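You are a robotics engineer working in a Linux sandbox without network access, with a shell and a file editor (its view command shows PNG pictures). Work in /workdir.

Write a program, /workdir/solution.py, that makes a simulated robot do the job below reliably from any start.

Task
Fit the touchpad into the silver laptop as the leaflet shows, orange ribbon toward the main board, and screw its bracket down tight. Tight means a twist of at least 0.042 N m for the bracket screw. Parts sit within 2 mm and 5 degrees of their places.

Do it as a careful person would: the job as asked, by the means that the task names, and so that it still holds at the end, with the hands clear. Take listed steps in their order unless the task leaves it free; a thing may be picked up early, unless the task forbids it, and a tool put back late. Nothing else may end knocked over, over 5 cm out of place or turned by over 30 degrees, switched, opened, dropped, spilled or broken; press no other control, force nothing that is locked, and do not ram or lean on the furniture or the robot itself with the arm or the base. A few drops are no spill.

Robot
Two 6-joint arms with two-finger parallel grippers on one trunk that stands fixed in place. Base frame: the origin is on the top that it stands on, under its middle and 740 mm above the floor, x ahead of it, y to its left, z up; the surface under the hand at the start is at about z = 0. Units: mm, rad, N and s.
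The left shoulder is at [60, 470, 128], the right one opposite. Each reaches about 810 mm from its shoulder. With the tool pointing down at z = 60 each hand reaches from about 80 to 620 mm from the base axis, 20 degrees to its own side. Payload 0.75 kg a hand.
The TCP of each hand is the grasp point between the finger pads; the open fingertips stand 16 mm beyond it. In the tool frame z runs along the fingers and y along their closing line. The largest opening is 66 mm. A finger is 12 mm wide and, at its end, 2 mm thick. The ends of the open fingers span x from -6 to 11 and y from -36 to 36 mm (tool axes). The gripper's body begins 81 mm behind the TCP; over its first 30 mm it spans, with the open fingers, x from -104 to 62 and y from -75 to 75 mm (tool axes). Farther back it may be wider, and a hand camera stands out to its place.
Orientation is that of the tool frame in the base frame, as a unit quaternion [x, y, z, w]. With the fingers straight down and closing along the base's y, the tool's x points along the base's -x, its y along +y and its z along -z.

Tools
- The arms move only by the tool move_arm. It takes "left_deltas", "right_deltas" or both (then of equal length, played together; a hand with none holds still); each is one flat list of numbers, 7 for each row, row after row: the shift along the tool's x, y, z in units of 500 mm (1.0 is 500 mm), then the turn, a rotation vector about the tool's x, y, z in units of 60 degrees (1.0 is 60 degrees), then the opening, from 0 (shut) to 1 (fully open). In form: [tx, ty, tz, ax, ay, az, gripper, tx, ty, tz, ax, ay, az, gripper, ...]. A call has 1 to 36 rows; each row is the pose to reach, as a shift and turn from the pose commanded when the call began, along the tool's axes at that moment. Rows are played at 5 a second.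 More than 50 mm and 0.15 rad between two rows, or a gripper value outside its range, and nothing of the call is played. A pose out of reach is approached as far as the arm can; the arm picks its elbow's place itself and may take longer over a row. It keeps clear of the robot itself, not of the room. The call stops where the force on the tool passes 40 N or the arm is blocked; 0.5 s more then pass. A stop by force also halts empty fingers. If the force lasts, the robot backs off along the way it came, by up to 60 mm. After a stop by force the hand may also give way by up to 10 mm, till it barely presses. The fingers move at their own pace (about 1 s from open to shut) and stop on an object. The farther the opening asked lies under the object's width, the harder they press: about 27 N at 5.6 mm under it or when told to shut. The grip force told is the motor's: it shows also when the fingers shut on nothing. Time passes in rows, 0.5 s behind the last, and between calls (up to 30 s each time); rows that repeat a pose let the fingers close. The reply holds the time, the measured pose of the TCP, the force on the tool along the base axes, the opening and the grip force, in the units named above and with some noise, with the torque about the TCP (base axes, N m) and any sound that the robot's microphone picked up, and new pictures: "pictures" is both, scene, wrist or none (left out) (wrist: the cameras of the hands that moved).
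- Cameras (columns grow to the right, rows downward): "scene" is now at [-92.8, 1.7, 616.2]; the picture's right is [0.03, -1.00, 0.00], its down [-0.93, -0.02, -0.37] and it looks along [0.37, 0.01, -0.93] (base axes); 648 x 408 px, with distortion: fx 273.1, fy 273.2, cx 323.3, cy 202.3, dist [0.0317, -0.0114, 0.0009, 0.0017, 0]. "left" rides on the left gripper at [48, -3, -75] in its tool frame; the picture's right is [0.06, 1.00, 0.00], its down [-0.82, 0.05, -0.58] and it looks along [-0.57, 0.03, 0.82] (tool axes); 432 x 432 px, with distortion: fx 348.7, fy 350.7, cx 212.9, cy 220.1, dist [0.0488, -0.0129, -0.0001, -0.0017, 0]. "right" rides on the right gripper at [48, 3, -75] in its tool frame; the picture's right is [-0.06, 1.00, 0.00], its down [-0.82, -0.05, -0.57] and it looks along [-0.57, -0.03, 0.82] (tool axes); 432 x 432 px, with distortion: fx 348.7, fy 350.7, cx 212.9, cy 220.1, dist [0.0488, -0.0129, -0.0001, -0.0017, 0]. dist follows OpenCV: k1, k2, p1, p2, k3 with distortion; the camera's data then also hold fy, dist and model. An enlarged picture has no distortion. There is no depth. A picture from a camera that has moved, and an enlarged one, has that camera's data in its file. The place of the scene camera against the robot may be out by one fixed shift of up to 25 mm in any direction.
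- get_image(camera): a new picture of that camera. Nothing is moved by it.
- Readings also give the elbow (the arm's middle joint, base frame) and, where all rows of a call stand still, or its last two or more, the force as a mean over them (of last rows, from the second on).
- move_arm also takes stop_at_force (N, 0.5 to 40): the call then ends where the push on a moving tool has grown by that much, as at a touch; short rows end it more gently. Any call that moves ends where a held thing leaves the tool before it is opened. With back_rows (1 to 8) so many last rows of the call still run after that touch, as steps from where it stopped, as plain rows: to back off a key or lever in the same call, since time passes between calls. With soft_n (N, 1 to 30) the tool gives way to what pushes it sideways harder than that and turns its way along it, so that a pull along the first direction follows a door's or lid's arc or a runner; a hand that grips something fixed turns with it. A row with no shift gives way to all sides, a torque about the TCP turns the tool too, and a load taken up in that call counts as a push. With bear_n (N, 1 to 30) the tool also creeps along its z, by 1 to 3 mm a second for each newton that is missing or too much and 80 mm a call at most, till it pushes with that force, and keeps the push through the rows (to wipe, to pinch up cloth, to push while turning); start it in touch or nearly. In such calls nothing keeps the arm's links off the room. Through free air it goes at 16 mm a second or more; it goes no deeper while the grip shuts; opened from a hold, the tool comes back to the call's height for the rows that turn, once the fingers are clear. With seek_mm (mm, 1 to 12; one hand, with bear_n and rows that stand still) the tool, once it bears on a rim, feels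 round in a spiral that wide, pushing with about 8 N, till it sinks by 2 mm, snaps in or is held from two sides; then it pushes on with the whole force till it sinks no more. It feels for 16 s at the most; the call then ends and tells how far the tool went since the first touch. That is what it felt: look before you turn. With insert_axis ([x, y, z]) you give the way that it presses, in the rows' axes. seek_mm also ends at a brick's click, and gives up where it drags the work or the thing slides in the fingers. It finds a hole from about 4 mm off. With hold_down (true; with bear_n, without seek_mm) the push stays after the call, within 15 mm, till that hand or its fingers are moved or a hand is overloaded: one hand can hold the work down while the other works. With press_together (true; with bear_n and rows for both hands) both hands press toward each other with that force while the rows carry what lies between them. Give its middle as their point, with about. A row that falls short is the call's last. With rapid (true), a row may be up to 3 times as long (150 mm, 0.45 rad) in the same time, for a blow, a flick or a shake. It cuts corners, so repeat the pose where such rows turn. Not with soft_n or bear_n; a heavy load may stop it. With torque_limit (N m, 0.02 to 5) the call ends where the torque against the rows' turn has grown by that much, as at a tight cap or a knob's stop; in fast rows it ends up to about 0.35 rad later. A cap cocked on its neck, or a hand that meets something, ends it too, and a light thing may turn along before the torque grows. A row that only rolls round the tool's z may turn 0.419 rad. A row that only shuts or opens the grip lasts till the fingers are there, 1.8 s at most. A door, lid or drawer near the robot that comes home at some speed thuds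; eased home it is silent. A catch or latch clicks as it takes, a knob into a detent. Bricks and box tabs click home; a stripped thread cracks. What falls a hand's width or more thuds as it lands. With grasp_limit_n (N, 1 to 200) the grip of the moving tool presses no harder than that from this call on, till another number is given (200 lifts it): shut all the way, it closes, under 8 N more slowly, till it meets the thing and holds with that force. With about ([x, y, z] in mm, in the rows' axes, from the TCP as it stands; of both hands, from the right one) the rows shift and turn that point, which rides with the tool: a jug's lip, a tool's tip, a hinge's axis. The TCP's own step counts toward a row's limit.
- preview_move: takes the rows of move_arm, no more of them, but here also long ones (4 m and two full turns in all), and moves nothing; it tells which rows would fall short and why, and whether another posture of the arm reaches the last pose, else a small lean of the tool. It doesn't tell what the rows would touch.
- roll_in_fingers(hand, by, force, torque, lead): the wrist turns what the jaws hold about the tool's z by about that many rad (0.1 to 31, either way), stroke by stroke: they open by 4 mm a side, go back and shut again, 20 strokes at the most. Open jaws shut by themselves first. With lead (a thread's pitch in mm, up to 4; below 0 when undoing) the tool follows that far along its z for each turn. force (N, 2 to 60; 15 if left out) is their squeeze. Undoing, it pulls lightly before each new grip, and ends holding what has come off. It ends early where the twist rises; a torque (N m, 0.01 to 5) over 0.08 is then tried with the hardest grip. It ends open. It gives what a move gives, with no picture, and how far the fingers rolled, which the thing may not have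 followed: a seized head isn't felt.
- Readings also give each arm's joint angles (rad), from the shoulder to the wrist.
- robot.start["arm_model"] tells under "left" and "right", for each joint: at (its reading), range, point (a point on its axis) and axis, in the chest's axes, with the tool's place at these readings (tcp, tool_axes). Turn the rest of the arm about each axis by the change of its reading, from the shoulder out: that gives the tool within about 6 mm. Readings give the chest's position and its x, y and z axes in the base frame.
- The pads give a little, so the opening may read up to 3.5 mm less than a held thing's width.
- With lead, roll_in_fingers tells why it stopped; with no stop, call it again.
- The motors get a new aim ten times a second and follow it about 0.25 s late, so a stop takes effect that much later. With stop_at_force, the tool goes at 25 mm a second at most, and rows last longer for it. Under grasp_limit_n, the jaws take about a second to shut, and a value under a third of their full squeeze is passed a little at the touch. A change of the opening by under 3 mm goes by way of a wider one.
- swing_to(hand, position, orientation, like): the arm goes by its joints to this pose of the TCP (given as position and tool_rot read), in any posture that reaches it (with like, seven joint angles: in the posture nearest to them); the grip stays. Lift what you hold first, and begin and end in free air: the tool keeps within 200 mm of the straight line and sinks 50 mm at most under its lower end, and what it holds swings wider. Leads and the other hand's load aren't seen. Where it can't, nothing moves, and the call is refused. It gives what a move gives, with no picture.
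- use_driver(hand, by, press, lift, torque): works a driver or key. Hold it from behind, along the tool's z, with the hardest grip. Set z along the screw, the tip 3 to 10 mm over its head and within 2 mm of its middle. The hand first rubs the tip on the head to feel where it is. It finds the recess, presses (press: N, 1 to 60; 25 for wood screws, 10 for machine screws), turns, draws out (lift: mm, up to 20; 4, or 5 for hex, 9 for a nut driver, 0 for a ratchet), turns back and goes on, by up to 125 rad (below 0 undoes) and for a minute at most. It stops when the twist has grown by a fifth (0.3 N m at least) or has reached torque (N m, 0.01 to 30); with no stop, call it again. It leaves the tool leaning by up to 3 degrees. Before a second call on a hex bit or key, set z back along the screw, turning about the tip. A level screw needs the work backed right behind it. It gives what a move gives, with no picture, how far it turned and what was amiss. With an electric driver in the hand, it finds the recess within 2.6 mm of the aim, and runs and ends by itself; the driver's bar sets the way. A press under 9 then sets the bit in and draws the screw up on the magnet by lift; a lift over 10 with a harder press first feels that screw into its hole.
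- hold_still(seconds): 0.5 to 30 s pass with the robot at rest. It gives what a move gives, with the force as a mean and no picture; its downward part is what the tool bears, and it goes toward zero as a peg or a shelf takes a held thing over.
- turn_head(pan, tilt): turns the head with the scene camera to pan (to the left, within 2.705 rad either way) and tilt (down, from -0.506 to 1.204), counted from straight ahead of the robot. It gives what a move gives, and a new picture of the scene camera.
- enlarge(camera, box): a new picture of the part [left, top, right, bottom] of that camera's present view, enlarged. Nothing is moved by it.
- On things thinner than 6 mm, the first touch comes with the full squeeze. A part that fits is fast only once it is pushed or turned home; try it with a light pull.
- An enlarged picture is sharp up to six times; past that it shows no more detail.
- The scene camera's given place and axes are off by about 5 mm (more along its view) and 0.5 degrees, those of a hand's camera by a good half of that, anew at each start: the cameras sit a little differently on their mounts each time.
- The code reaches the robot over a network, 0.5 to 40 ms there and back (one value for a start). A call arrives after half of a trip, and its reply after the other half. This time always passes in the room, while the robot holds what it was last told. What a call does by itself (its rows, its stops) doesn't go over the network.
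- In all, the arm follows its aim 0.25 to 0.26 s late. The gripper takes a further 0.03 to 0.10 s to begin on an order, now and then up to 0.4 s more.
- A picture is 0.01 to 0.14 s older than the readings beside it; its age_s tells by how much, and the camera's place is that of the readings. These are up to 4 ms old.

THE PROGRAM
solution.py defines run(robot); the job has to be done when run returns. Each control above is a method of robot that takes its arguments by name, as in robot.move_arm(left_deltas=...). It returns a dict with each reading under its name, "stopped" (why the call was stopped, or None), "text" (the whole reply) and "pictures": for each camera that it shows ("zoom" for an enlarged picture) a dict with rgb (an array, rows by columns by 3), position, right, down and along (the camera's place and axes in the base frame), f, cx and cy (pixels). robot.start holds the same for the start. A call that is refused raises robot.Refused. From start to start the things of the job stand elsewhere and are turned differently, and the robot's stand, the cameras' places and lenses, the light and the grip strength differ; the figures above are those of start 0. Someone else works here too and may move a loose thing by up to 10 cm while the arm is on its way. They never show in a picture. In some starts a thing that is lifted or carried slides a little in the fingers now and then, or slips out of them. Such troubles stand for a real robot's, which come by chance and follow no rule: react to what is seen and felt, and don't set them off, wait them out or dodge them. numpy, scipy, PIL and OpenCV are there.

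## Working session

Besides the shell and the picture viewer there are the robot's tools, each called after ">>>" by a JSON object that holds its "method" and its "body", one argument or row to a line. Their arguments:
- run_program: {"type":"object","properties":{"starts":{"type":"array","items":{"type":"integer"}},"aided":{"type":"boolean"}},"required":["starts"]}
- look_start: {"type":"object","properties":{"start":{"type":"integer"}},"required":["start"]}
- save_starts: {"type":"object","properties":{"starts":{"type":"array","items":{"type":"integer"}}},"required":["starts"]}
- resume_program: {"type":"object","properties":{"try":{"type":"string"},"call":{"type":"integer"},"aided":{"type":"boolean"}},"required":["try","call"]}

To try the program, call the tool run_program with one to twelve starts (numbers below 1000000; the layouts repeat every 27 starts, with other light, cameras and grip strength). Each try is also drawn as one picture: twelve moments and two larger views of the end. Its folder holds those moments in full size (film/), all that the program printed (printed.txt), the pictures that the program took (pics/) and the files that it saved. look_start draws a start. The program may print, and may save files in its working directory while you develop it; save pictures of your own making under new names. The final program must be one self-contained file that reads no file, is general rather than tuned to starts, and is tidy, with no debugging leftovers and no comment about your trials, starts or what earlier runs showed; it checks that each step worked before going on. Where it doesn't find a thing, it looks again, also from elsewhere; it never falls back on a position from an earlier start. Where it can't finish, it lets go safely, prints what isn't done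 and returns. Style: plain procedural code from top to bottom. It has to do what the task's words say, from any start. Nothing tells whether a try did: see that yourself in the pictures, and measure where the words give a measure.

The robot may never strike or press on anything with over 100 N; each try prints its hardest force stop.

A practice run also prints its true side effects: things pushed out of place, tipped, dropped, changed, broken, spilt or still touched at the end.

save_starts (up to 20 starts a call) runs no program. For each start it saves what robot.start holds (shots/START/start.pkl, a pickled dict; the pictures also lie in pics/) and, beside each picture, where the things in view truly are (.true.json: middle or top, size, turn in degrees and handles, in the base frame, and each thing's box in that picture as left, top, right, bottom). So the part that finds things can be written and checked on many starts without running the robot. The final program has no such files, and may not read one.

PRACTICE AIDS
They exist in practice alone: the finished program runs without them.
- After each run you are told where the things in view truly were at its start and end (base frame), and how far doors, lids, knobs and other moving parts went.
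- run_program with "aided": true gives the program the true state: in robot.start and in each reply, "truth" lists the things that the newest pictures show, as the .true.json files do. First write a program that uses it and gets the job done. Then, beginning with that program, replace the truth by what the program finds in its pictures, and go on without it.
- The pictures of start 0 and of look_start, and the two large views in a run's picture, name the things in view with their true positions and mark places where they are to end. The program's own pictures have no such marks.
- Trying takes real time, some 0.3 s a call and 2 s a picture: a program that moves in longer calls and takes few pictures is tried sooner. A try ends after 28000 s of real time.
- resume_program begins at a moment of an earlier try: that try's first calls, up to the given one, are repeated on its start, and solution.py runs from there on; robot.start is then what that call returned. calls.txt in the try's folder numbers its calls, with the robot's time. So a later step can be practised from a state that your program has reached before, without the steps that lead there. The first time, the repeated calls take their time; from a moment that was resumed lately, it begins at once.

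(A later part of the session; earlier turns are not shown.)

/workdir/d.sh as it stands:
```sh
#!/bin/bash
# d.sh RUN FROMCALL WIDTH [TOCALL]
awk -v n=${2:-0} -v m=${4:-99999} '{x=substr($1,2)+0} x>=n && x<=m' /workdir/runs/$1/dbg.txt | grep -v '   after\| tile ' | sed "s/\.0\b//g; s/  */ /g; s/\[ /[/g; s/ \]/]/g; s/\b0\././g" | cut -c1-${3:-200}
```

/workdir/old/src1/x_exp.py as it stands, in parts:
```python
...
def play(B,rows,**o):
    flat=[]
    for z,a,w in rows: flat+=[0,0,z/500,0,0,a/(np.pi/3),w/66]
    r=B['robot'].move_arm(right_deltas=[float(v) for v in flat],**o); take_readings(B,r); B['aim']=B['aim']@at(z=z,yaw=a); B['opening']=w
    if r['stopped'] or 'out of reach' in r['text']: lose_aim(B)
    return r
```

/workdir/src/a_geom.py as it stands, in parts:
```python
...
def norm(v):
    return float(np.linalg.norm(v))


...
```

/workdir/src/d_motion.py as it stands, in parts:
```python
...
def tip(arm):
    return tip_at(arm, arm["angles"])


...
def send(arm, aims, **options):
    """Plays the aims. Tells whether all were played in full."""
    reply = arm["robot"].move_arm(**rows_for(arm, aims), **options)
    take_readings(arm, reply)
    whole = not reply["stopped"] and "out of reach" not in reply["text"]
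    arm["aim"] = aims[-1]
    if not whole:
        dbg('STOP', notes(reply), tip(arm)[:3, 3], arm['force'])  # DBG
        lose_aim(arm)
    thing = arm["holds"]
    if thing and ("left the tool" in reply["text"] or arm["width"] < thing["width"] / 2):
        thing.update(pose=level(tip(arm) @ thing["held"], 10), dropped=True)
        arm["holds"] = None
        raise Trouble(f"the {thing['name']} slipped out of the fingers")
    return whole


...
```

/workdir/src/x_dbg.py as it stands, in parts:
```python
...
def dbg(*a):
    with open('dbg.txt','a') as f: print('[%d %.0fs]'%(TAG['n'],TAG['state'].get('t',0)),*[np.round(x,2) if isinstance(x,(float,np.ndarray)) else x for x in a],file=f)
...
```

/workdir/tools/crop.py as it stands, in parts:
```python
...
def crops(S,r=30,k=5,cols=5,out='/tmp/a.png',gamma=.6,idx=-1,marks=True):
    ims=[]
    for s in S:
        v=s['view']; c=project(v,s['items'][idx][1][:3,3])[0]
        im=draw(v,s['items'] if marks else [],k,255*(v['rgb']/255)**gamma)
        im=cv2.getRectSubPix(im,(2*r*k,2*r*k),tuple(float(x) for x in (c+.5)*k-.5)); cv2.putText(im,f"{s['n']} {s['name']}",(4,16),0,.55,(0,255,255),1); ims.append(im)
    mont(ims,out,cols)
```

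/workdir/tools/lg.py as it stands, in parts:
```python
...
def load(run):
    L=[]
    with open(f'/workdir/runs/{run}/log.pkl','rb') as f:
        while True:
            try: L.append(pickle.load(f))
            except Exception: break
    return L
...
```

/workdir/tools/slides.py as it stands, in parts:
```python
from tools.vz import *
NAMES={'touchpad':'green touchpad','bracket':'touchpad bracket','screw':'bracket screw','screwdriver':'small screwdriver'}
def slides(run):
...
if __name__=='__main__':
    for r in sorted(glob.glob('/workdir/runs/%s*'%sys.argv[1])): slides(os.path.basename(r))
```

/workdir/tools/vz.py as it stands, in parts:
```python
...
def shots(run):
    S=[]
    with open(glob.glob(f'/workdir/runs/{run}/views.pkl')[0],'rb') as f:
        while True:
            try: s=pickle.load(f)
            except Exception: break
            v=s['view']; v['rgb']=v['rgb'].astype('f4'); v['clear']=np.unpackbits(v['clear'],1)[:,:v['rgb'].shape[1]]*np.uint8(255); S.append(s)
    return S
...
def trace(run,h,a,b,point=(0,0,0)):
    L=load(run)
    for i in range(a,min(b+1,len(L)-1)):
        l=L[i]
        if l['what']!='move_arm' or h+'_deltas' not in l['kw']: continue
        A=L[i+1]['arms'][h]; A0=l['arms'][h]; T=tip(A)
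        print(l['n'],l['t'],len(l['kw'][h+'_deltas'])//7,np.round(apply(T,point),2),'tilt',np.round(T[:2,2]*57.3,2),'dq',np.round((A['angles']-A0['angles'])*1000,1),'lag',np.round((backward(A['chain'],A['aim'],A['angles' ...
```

```bash
cd /workdir; cat > t.sh <<'E'
#!/bin/bash
# t.sh RUNNO : troubles of each start
cd /workdir; for d in $(ls -d runs/$1_start* | sort -V); do grep 'TROUBLE' $d/dbg.txt | sed 's/TROUBLE //' | cut -c1-130 | uniq -f2 -c | sed "s/^ */${d#*start} /"; done
E
chmod +x t.sh; ./t.sh 055; python3 -m tools.slides 055 | cut -c1-400; for s in 1 11 12 13 14 15 17 26 21; do echo "== $s"; ./d.sh 055_start$s 0 200 | grep 'grasp screw\|pinch\|held\|rolled\|STARTED' | sed 's/\[[0-9]* [0-9]*s\] //g; s/grasp screw rack \[.*\]/G/; s/pinch .*/p/; s/held \(\[[^]]*\]\).* t/\1 t/; s/ screw:.*//; s/ laptop:.*//; s/rolled \(\[[^]]*\]\) [^ ]* \(\[[^]]*\]\).* t/R\1\2 t/' | tr '\n' ' ' | sed 's/ G/\nG/g'; echo; done
```

```text
4 1 [81 75s] fit the bracket the bracket slipped out of the fingers
4 3 [137 92s] fit the bracket the bracket was not found
10 4 [153 146s] set screw 1 the right arm was stopped on its way
11 1 [167 184s] set screw 1 the screw does not stand in its hole
11 1 [183 212s] set screw 1 the screw was gone when the hand came down
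11 2 [221 263s] set screw 1 the bracket's hole was not seen
12 1 [212 230s] set screw 1 the screw did not go into its hole
16 4 [97 88s] fit the bracket the bracket does not lie flat in its place
17 1 [192 177s] set screw 1 the fingers did not get hold of the screw
17 1 [207 194s] set screw 1 the screw was gone when the hand came down
17 1 [258 293s] set screw 1 the screw did not go into its hole
17 1 [291 355s] set screw 1 the screw does not stand in its hole
26 1 [180 215s] set screw 1 the screw did not go into its hole
055_start1 held 171s bracket@85 +4s z42 [0 -1 4 0 0]; screw@169 +32s z16 [2 -1 -1 13 -5]; screw@209 +27s z18 [-2 0 -1 2 3]; screw@212 +36s z16 [4 -2 0 13 -3]; screw@256 +23s z18 [-1 0 0 7 -2]; screw@259 +32s z17 [2 -2 0 7 -3]; screw@313 +33s z18 [-1 0 0 4 -2]; screw@318 +46s z16 [4 -2 -1 8 -4]
055_start10 held 30s bracket@79 +4s z42 [-1 -2 5 0 1]
055_start11 held 78s 
055_start12 held 218s screw@194 +26s z19 [0 1 0 1 -5]; screw@262 +23s z16 [0 0 0 -3 -7]; screw@265 +31s z15 [-6 -2 -1 -1 -6]; screw@357 +4s z53 [-1 -3 0 1 9]; screw@360 +13s z34 [-3 4 0 0 -7]; screw@363 +16s z22 [-1 1 0 -1 10]; screw@366 +23s z17 [0 0 0 0 -5]; screw@369 +32s z16 [-6 -2 -1 -4 -1]
055_start13 held 160s screw@145 +24s z18 [0 0 0 1 -9]; screw@148 +33s z17 [-6 3 -1 9 -5]; screw@192 +27s z17 [0 0 0 0 -5]; screw@195 +36s z16 [-7 3 -1 8 -1]; screw@229 +5s z38 [-9 0 2 -1 1]; screw@240 +32s z17 [-6 3 0 7 0]; screw@286 +24s z16 [1 -1  0 13 -17]; screw@289 +33s z15 [-7 3 0 10 -1]
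055_start14 held 164s bracket@81 +0s z45 [0 0 0 0 7]; bracket@86 +6s z22 [0  0  0  0 -17]; screw@151 +4s z38 [2 -3 0 -1 -3]; screw@163 +34s z16 [-2 -2 -1 11 -2]; screw@200 +4s z36 [2 -2 1 -2 -5]; screw@202 +13s z35 [-3 2 -1 -1 -3]; screw@208 +23s z19 [0 -1 0 0 -3]; screw@209 +25s z17 [0  0  0 -1 -10]; screw@212 +34s z16 [0 -3 -1 12 -1]; screw@254 +33s z15 [-1 -1 -2 13 0]; screw@316 +26s z17 [1 0 0
055_start15 held 166s touchpad@49 +4s z43 [0 1 2 0 0]; screw@155 +26s z17 [0 0 0 0 -3]; screw@158 +35s z17 [-5 -9 0 5 0]; screw@208 +25s z17 [-1 -1 0 -1 -6]; screw@211 +34s z16 [-5 -8 -1 5 0]; screw@270 +32s z17 [-5 -8 -1 9 0]; screw@319 +28s z16 [0 0 0 0 -3]; screw@322 +37s z16 [-4 -8 -1 7 -1]
055_start16 held 47s 
055_start17 held 157s touchpad@46 +4s z40 [0 2 2 0 0]; bracket@77 +0s z44 [0 0 1 0 5]; bracket@82 +6s z21 [-1  1 -1  0 -15]
055_start21 held 167s touchpad@50 +4s z43 [2 -1 -2 0 1]; screw@142 +6s z38 [-11 -10 -2  0  0]; screw@155 +37s z15 [-19 -8 -1  6  0]; screw@219 +34s z16 [-18 -5 -1  6 -1]; screw@255 +17s z23 [-8 -26  6 74 -5]; screw@256 +19s z19 [-1 0 -5 0 0]; screw@259 +26s z17 [-5 2 -2 0 0]; screw@262 +35s z16 [-6 17 -1 -64  0]; screw@311 +27s z17 [0 0 0 1 -4]; screw@313 +35s z17 [-17 -5  0  7  0]
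055_start26 held 245s screw@151 +6s z114 [7 -5 -2 0 0]; screw@189 +86s z17 [1  1  0 -2 -12]; screw@192 +94s z16 [1 -6 -1 19 -4]; screw@241 +37s z15 [3 -6 -1 15 0]; screw@277 +6s z133 [7 -5 -2 0 1]; screw@289 +31s z16 [0 -1 0 2 -3]; screw@291 +39s z15 [2 -6 0 8 0]; screw@357 +5s z133 [1 -1 -2 0 4]; screw@360 +15s z34 [-5 -4 0 0 -5]; screw@363 +18s z25 [0 0 0 0 5]; screw@374 +45s z15 [3 -6 0 11 -6]
055_start4 held 17s bracket@81 +3s z42 [98 18 31 -19 11] LEFT
== 1
G -1.59 0 p p [1.81 -. -3.73] t4 R[1.21 -.04 -3.06][-.5 -5. 3.6] t0 STARTED True [.69 -.37]
G -1.58 0 p [1.93 . -3.37] t0 R[.02 -.4 -2.78][1.3 2.2 -1.3] t0 STARTED True [.17 -.61]
G -1.57 0 p [2.55 . -3.08] t4 R[.13 -.04 -2.7][-.4 -3.2 1.5] t0 STARTED True [.41 -.02]
G -1.57 0 p [1.93 -. -3.58] t4 R[.54 -.19 -3.12][. .3 .5] t0 STARTED True [.48 -.45] 
== 11
G -1.5 0 p [1.87 -. -3.6] t22 R[1.38 1.79 -1.61][.2 1. 3.5] t22 STARTED True [2.45 2.03]
G -1.49 0
G -1.5 0 p [1.66 -. -3.46] t20 [1.64 -. -3.47] t20 
== 12
G -1.41 0 p p p [2.3 . -3.2] t7 [2.03 . -3.21] t1 R[.4 .33 -2.17][-.7 -12.7 -2.] t0 STARTED True [.36 -.12]
G -1.39 0 p [1.58 -.01 -3.66] t13 R[.23 .19 -3.02][.7 4.7 4.5] t0 STARTED True [.56 -.1]
G -1.35 0 p [2.04 . -3.74] t2 R[.84 .27 -2.87][-1. -9.3 -.8] t0 STARTED True [.31 .52]
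G .21 .08 p [1.78 -. -3.26] t1 R[1.31 -.57 -3.01][.6 .3 -.7] t0 STARTED True [.65 -.19] 
== 13
G -1.45 0 p [1.63 . -3.2] t14 R[1.28 .33 -2.41][-.3 -1.7 1.5] t0 STARTED True [.89 .21]
G -1.43 0 p [2.33 -. -3.66] t5 R[.87 .46 -2.94][1.1 1.3 4.] t0 STARTED True [.02 -.38]
G -1.42 0 p [2.01 . -3.57] t1 R[1.3 .17 -2.35][1.7 7.8 5.8] t0 STARTED True [.26 .49]
G .15 0 p [1.97 -. -3.73] t17 R[.02 .09 -2.81][-.5 .9 3.7] t0 STARTED True [.37 -.08] 
== 14
G -1.58 0 p [2.36 -. -3.36] t3 R[1.54 -.46 -2.67][-.9 -10.1 .4] t0 STARTED True [.65 .11]
G -1.56 0 p p [1.91 -. -3.51] t16 R[-.06 .29 -2.63][1.1 5.4 4.2] t0 STARTED True [.01 -.14]
G -1.55 0 p [1.41 . -3.69] t1 R[1.57 -.56 -3.61][-1.7 -11.3 2.] t0 STARTED True [.25 .45]
G .02 0 p [1.12 -.01 -3.46] t4 R[1.05 .33 -2.72][-.7 -2. 4.1] t0 STARTED True [.22 -.65] 
== 15
G -1.52 0 p [2.32 -. -3.54] t3 R[.86 .18 -2.25][-.3 1.7 2.8] t0 STARTED True [.57 .03]
G -1.51 0 p [1.12 -. -3.17] t6 R[.88 .12 -2.63][1.4 2.1 4.4] t0 STARTED True [.07 -.38]
G -1.5 0 p p [1.46 -. -3.48] t1 R[1.65 -.22 -2.52][-1. -3.5 6.8] t0 STARTED True [.49 .01]
G -1.48 0 p p [2.13 -. -3.6] t4 R[1.32 -.11 -2.93][1.4 -.1 3.5] t0 STARTED True [-.04 -.22] 
== 17
G -1.69 0 p p p p p p p p
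G -1.69 0
G -1.7 0 p [1.83 . -3.31] t23 [1.82 .01 -3.3] t24 R[.29 2.41 -1.53][.2 -4. .9] t22 STARTED True [.69 3.14] 
== 26
G -1.46 0 p p [1.5 -. -3.64] t20 [1.5 -. -3.64] t15 R[1.98 -.01 -2.73][-1.3 -21.2 .5] t0 STARTED True [.43 -.02]
G -1.43 0 p [.98 -. -3.24] t0 R[.97 -.28 -2.67][2.2 7.6 .5] t0 STARTED True [-.31 -.18]
G -1.41 0 p [1.97 -. -3.48] t3 R[1.38 .04 -2.45][-1.9 -12.4 -2.] t0 STARTED True [-.22 .61]
G .15 .08 p p [.98 .01 -3.47] t6 R[.24 .31 -2.58][.7 5.7 2.8] t0 STARTED True [-.03 -.15] 
== 21
G -1.56 0 p [.91 .01 -3.35] t1 R[.49 .76 -3.1][1.2 5.5 5.4] t0 STARTED True [.73 -.]
G -1.54 0 p p [1.07 . -3.59] t1 R[1.08 .05 -2.63][.4 -1.1 3.9] t0 STARTED True [.49 -.26]
G -1.53 0 p [1.31 -. -3.36] t0 R[1.01 .09 -2.55][-1.5 -10. .2] t0 STARTED True [.09 -.03]
G -1.5 0 p p [1.86 -. -3.75] t3 R[-.04 .28 -2.83][-.4 1.4 3.] t0 STARTED True [.28 -.45] 
```

```bash
cd /workdir; cat > tools/tilts.py <<'E'
from tools.vz import *
import re
for r in sorted(glob.glob('/workdir/runs/%s*'%sys.argv[1])):
    run=os.path.basename(r); L=load(run); row=None
    D=[x for x in open(r+'/dbg.txt') if ' pinch ' in x]
    lap=[t for l in L for t in l.get('truth',[]) if t['name']=='silver laptop'][0]
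    for i,l in enumerate(L[:-1]):
        if l['what']!='move_arm' or 'right_deltas' not in l['kw']: continue
        if l['holds']['right']!='screw':
            if row: print(run[4:],head,' '.join(row[:11]))
            row=None; continue
        A=L[i+1]['arms']['right']; T=tip(A); sh=l['job']['seat']['pose'][:2,3]-(139.3,30)
        t=sorted([t for t in l['truth'] if t['name']=='bracket screw'],key=lambda t:np.linalg.norm(np.array(t['centre'])+np.r_[sh,0]-T[:3,3]))[0]
        if row is None:
            row=[]; p=[x for x in D if int(x[1:].split()[0])<=l['n']][-1]
            head='%d r%.1f '%(l['n'],A['angles'][5])+re.sub(r' +',' ',p.split('pinch ')[1].split(']')[0])+']'
        if len(l['kw']['right_deltas'])>7 or not row: row.append('%d:%d'%(T[2,3],t['tilt']))
    if row: print(run[4:],head,' '.join(row[:11]))
E
python3 -m tools.tilts 055; python3 -m tools.tilts 053
```

```text
start1 156 r-1.6 5.7 [0.29 0.04 0.26] 25:4 37:4 36:4 33:4 23:5 19:5 19:4 17:5 16:0
start1 198 r-1.6 5.7 [-0.08 0.24 -0. ] 25:0 37:1 33:1 22:1 19:1 19:1 19:1 18:0 18:3 16:0
start1 246 r-1.6 5.7 [-0.48 -0.45 -0.25] 27:4 39:5 34:4 33:4 23:3 19:4 19:4 18:2 17:0
start1 299 r-1.6 5.6 [0.15 0.25 0.13] 25:5 39:3 36:4 33:4 22:4 18:4 19:4 19:4 19:4 19:4 18:3
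start10 151 r-1.5 5.5 [ 0.08 -0. -0.05] 25:5 37:5 37:5 37:5
start11 147 r-1.5 6.0 [ 0.16 -0.36 0.16] 23:22 39:22 37:22 35:22 23:23 20:22 20:22 19:22 18:22 18:22
start11 214 r-1.5 6.0 [ 0.01 -0.23 0.13] 23:20 41:20 37:21 32:20
start12 183 r-1.4 5.8 [-0.3 -0.34 -0.17] 25:7 37:7 34:8 34:7 22:7 19:7 19:6 19:6 19:1 19:1 19:1
start12 253 r-1.4 5.8 [0.15 0.57 0.23] 25:13 38:14 33:13 23:13 19:14 18:13 16:6 15:0
start12 298 r-1.4 5.8 [-0.01 0.04 0.25] 25:2 38:1 34:2 35:2 22:1 19:1 19:1 17:0 16:0
start12 355 r0.2 5.8 [ 0.22 0.01 -0.15] 25:1 53:1 53:5 36:6 34:1 22:6 19:5 19:5 17:0 16:0
start13 135 r-1.5 5.8 [ 0.42 -0.06 -0.26] 25:15 37:14 35:14 34:14 23:14 19:14 19:14 18:5 17:0
start13 181 r-1.4 5.6 [-0.16 -0.02 0.15] 24:6 37:5 34:5 24:5 21:5 23:5 19:5 19:5 17:0 16:0
start13 227 r-1.4 5.8 [-0.09 0.01 0.14] 25:1 38:1 34:1 34:1 23:1 20:1 20:1 18:0 17:0
start13 275 r0.1 5.8 [ 0.07 -0.58 0.18] 24:18 37:17 35:17 33:17 22:17 18:17 18:17 18:17 16:0 15:0
start14 149 r-1.5 5.7 [-0.31 -0.19 -0.07] 24:7 38:4 35:3 33:3 23:3 19:3 19:3 19:3 18:2 16:0
start14 198 r-1.6 5.9 [ 0.21 -0.09 0.14] 26:23 36:19 35:16 23:16 19:15 19:13 19:10 17:0 16:0
start14 240 r-1.6 5.7 [-0.35 0.27 0.24] 26:3 75:3 72:2 40:2 35:2 35:1 23:2 19:1 19:1 18:1 15:0
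start14 304 r0.0 5.7 [-0.21 -0.09 0.11] 25:4 93:4 94:4 39:4 35:4 35:4 23:4 18:4 19:3 19:4 17:0
start15 144 r-1.5 5.5 [-0.35 -0.17 0.07] 26:3 38:3 36:2 33:3 25:3 23:3 19:3 19:3 17:0 17:0
start15 198 r-1.5 5.5 [ 0.76 -0.46 -0.27] 25:6 38:6 33:6 25:6 23:6 19:6 19:6 17:0 16:0
start15 257 r-1.5 5.5 [ 0.25 -0.02 0.01] 24:1 39:2 36:2 34:1 23:1 19:1 19:1 17:0 17:0
start15 307 r-1.5 5.8 [-0.31 -0.49 0.15] 23:4 38:4 36:4 34:4 24:3 23:3 18:3 18:3 18:3 16:0 16:0
start17 228 r-1.7 5.9 [-0.11 0.17 -0.14] 24:22 40:21 37:22 34:23 23:23 19:23 19:23 18:23 18:23 18:24 19:24
start21 140 r-1.6 5.7 [ 0.27 -0.34 -0.02] 26:2 38:2 36:2 34:1 23:1 19:1 18:1 18:1 18:1 16:0 15:0
start21 206 r-1.6 5.7 [ 0.2 -0.17 0.1 ] 27:1 39:2 34:1 25:1 22:1 18:1 18:1 17:0 16:0
start21 248 r-1.5 5.7 [ 0.17 0.14 -0.13] 26:6 38:5 35:5 34:5 23:5 19:5 19:4 19:4 17:0 16:0
start21 298 r-1.5 5.9 [-0.05 0.35 0.18] 27:3 36:3 37:2 34:3 24:4 23:4 20:4 20:4 18:4 17:0
start26 149 r-1.5 5.6 [ 0.01 -0.51 0.18] 25:22 114:22 114:22 37:22 37:20 33:20 22:20 19:20 18:20 18:19 19:19
start26 226 r-1.5 5.6 [ 0.83 0.24 -0.2 ] 27:0 93:0 96:0 39:0 34:0 23:1 18:1 18:1 18:1 17:1 16:1
start26 275 r-1.4 5.6 [-0.26 -0.35 0.03] 26:3 134:3 133:4 42:4 37:4 34:3 24:3 22:3 18:4 18:3 18:3
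start26 355 r0.1 5.6 [-0.55 -0.15 -0.16] 25:7 135:7 133:8 38:8 36:9 34:6 25:8 24:8 23:8 19:8 19:8
start0 158 r-0.1 5.9 [ 0.05 -0.52 -0.06] 23:1 41:2 34:1 34:1 22:1 19:1 19:1 17:0 16:0
start0 209 r-0.1 5.9 [-0.39 0.35 -0.33] 24:2 38:2 36:2 34:2
start1 209 r-0.0 5.7 [-0.25 -0.1 0.29] 27:14 39:14 33:14 32:14 23:14 19:14 19:14 17:0 16:0
start1 284 r-0.0 5.7 [-0.15 0.31 0.12] 25:6 35:5 34:5 22:5 19:5 19:5 18:3 16:0
start1 331 r-0.0 5.7 [-0.14 -0.29 -0.01] 26:2 36:2 34:2 33:1
start2 165 r-0.0 6.0 [ 0.18 -0.25 -0.06] 24:4 39:3 35:3 34:3 24:3 23:3 19:3 19:3 17:0 17:0
start2 211 r-0.0 6.0 [-0. -0.29 -0.21] 24:2 40:2 32:2 25:2 24:2 19:2 19:2 18:2 17:0 15:0
start2 264 r-0.0 6.0 [-0.02 -0.35 0.26] 25:0 38:1 36:0 34:0
start3 146 r-0.0 5.9 [ 0.29 -0.43 -0.09] 26:1 38:1 35:1 33:1 25:1 22:1 22:1 19:1 19:1 19:1 16:0
start3 209 r-0.0 5.9 [0.14 0.01 0.19] 24:1 37:2 33:3 24:4 23:4 18:3 18:3 18:3 16:0 15:0
start3 253 r0.0 5.9 [-0.78 0.42 0.05] 26:2 38:2 36:3 33:4 23:3 18:3 18:3 18:3 17:0 16:0
start3 323 r-0.0 5.7 [-0.07 -0.13 0.15] 25:7 37:7 35:6 34:6
start4 194 r0.0 5.7 [ 0.42 -0.04 -0.05] 27:0 74:0 72:1 39:1 35:1 35:1 22:1 19:1 19:1 16:1 17:1
start4 252 r0.1 5.7 [-0.2 0.1 -0.03] 25:2 94:2 95:1 37:1 38:2 34:2
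start5 170 r-0.0 5.7 [-0.25 0.4 -0.15] 25:0 39:1 35:1 32:0 25:1 23:1 19:0 19:0 18:1 17:0
start5 215 r-0.0 5.7 [0.19 0.3 0.16] 23:0 41:1 34:0 22:0 18:0 18:0 18:0 16:0 15:0
start5 262 r-0.0 5.7 [ 0.11 0.28 -0.12] 23:0 42:0 35:0 33:0
start6 168 r0.0 5.6 [-0.12 -0.11 0.06] 23:0 40:0 36:1 32:1 24:1 23:1 19:1 19:1 20:1 17:0 17:0
start6 215 r0.0 5.6 [-0.22 -0.15 -0.11] 23:0 40:0 34:1 24:1 23:1 18:1 19:1 18:1 17:0 16:0
start6 259 r0.0 5.6 [ 0.13 -0.42 -0.04] 25:7 38:6 36:6 33:6 23:5 20:5 20:5 18:0 17:0
start6 305 r0.0 5.9 [0.09 0.04 0.04] 23:1 38:0 36:1 34:1 24:1 24:1 22:1 22:1 18:1 18:1 18:1
start7 154 r-0.0 5.6 [ 0.02 -0.4 0.15] 24:6 40:7 37:7 33:4 23:3 19:4 19:4 17:0 16:0
start7 209 r0.0 5.6 [ 0.15 -0.46 -0.04] 24:1 39:0 35:1 24:1 24:0 19:0 18:0 19:0 19:0 18:3 15:0
start7 288 r0.0 5.6 [ 0.05 -0.16 0.11] 24:1 38:1 37:0 32:0 24:1 22:1 19:0 20:0 19:0 18:0 17:0
start7 336 r0.0 5.6 [-0.39 -0.31 -0.18] 23:11 38:10 37:11 33:10 24:10 19:10 19:10 19:10 18:10 15:0
start8 143 r0.0 5.8 [0.92 0.14 0.23] 24:5 38:4 35:5 34:5 22:4 19:4 19:5 18:5 16:0
start8 209 r0.1 5.5 [ 0.07 -0.1 -0.05] 26:7 36:7 35:6 24:6 23:7 18:6 19:7 18:7 16:0 15:0
start8 258 r0.0 5.5 [-0.33 0.12 0.03] 25:1 37:1 34:1 35:1 23:1 19:1 19:1 16:0 16:0
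start8 297 r0.1 5.5 [-0.06 -0.13 -0.15] 24:5 37:5 36:5 34:5
start9 176 r-0.1 5.6 [ 0.22 -0.17 0.01] 25:1 39:4 35:6 33:5
```

```bash
cd /workdir; for s in 11 12 13 14 17 26; do ./d.sh 055_start$s 0 200 | grep 'pinch' | sed "s/^/$s /; s/ [0-9]*s\]/]/"; done | awk '{printf "%-62s%s", $0, (NR%2? " ":"\n")}'; python3 - <<'E'
from tools.crop import *
S=[]
for s in (11,17,14,26):
    A=shots('055_start%d'%s); last=None
    for i,a in enumerate(A):
        if a['name']=='screw' and A[i-1]['name']=='in':
            for b in (A[i-1],a): b['name']+=' s%d'%s; S.append(b)
crops(S[:16],r=105,k=1,cols=8,gamma=.45,marks=False)
for s,n in ((11,147),(11,214),(14,198),(13,275)):
    print(s); trace('055_start%d'%s,'right',n-3,n)
E
```

```text
11 [144] pinch 6 [.16 -.36 .16] [-1, -208, 14] y-67 t22        11 [211] pinch 6 [.01 -.23 .13] [14, -237, 14] y-61 t21       
12 [163] pinch 5.8 [-.44 .88 .28] [119, -250, 14] y-119 t0     12 [173] pinch 5.8 [.03 -.63 .23] [119, -249, 14] y-123 t13   
12 [180] pinch 5.8 [-.3 -.34 -.17] [119, -249, 14] y-123 t7    12 [250] pinch 5.8 [.15 .57 .23] [107, -279, 14] y-113 t13    
12 [295] pinch 5.8 [-.01 .04 .25] [94, -307, 14] y-113 t2      12 [352] pinch 5.8 [.22 .01 -.15] [82, -336, 14] y-114 t1     
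13 [132] pinch 5.8 [.42 -.06 -.26] [90, -235, 15] y-79 t15     13 [178] pinch 5.6 [-.16 -.02 .15] [94, -266, 14] y-83 t6     
13 [224] pinch 5.8 [-.09 .01 .14] [97, -298, 14] y-84 t1       13 [272] pinch 5.8 [.07 -.58 .18] [101, -329, 15] y-99 t18    
14 [146] pinch 5.7 [-.31 -.19 -.07] [150, -255, 14] y-91 t7    14 [189] pinch 5.9 [.26 .29 -.68] [153, -286, 15] y-82 t23    
14 [195] pinch 5.9 [.21 -.09 .14] [153, -286, 14] y-82 t23     14 [237] pinch 5.7 [-.35 .27 .24] [155, -317, 14] y-86 t3     
14 [301] pinch 5.7 [-.21 -.09 .11] [158, -349, 14] y-86 t4     17 [152] pinch 4.6 [-.14 -3.16 -2.11] [49, -84, 15] y-134 t43 
17 [158] pinch 7.6 [.69 1.03 .37] [50, -87, 17] y-173 t91      17 [163] pinch 7.6 [.62 .85 .06] [51, -87, 17] y-178 t93      
17 [168] pinch 7.8 [.7 .89 -.22] [51, -87, 19] y155 t114       17 [173] pinch 7.6 [.6 .87 -.4] [51, -87, 17] y-173 t88       
17 [178] pinch 7.6 [.48 .87 -.4] [51, -87, 17] y178 t97        17 [183] pinch 7.6 [.38 .86 -.4] [51, -87, 17] y-178 t93      
17 [188] pinch 7.6 [.38 .87 -.3] [51, -87, 17] y-175 t93       17 [225] pinch 5.9 [-.11 .17 -.14] [36, -117, 14] y-122 t23   
26 [142] pinch 5.6 [.11 -.88 .26] [125, -247, 15] y-93 t13     26 [146] pinch 5.6 [.01 -.51 .18] [125, -247, 14] y-102 t22   
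26 [223] pinch 5.6 [.83 .24 -.2] [119, -277, 15] y-102 t0      26 [272] pinch 5.6 [-.26 -.35 .03] [113, -309, 14] y-101 t4   
26 [345] pinch 5.6 [-1.99 .05 -1.75] [107, -340, 15] y-101 t6  26 [352] pinch 5.6 [-.55 -.15 -.16] [107, -340, 14] y-101 t7  
11
144 141.5 2 [   3.55 -211.82   13.53] tilt [0.45 0.08] dq [ 0.   0.  -0.  -0.1  0.   1.2] lag [ 5.2 -5.6  3.2 19.8  1.1] m [ 2.8  2.3 -0.4  6.3 -1.5  5.2 19.1  1. ]
145 142.2 1 [   3.55 -211.82   13.53] tilt [0.45 0.08] dq [0. 0. 0. 0. 0. 0.] lag [ 5.2 -5.6  3.2 19.8  1.1] m [ 2.8  2.3 -0.4  6.3 -1.5  5.2 19.1  1. ]
147 143.7 5 [   3.55 -212.38   23.42] tilt [ 0.44 -0.48] dq [ -1.5 -20.4 -19.    3.6  48.8  -5. ] lag [  4.2 -16.2  -4.6  16.2   1.3] m [ 2.8  2.3 -0.4  6.3 -1.5  5.2 19.1  1. ]
11
211 244.6 2 [  17.62 -240.26   13.29] tilt [ 0.23 -0.36] dq [ 0.5  0.5 -0.8 -1.3 -1.   1.9] lag [ 1.1  3.3 -2.2 21.3 -1.5] m [ 2.6  4.   0.8  4.1  1.3  4.8 20.   1. ]
212 245.3 1 [  17.44 -239.97   13.4 ] tilt [ 0.21 -0.31] dq [ 0.3  0.1 -0.6  0.2 -0.3  0. ] lag [ 0.7  3.1 -1.6 21.1 -1.2] m [ 2.6  4.   0.8  4.1  1.3  4.8 20.   1. ]
214 246.8 5 [  17.23 -241.89   23.05] tilt [ 0.27 -0.75] dq [  1.9 -27.  -13.8   1.   48.4   1.3] lag [ 0.7 -8.9 -7.9 19.2  2.8] m [ 2.6  4.   0.8  4.1  1.3  4.8 20.   1. ]
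14
195 214.8 2 [ 145.55 -297.03   13.78] tilt [-0.17 -0.27] dq [-0.1 -0.1  0.2  0.1 -1.5  0.4] lag [ 0.7 -8.5  0.3 15.1  3.8] m [-1.8  1.8  0.5  8.1 -3.5  6.4 15.   1. ]
196 215.6 1 [ 145.56 -296.93   13.87] tilt [-0.17 -0.25] dq [ 0.1 -0.2 -0.2  0.1  0.1  0. ] lag [ 0.6 -8.3  0.5 15.   3.7] m [-1.8  1.8  0.5  8.1 -3.5  6.4 15.   1. ]
198 217.1 5 [ 146.57 -295.62   26.26] tilt [-0.09  0.15] dq [ -3.5 -36.3 -21.1   2.5  50.6  -7. ] lag [ 1.8 -7.2 -8.6 12.5 12.4] m [-1.8  1.8  0.5  8.1 -3.5  6.4 15.   1. ]
13
272 340.3 2 [ 108.5  -315.19   12.98] tilt [-0.4  -0.34] dq [-3.6  0.   0.4 -0.1  0.1 -4.7] lag [10.1  5.7  7.3  9.1 -6. ] m [ 6.9  1.   3.   7.  -1.8  7.   9.6  1.3]
273 341.0 1 [ 108.5  -315.19   12.87] tilt [-0.4  -0.41] dq [ 0.4  1.5 -0.4 -0.3 -0.  -0.4] lag [ 9.8  4.2  7.7  9.4 -6. ] m [ 6.9  1.   3.   7.  -1.8  7.   9.6  1.3]
275 342.6 5 [ 108.31 -315.5    24.64] tilt [-0.22 -0.35] dq [  4.9 -44.5 -22.3  -3.8  65.   12.2] lag [  2.   -1.4 -11.2  12.8   6.7] m [ 6.9  1.   3.   7.  -1.8  7.   9.6  1.3]
```

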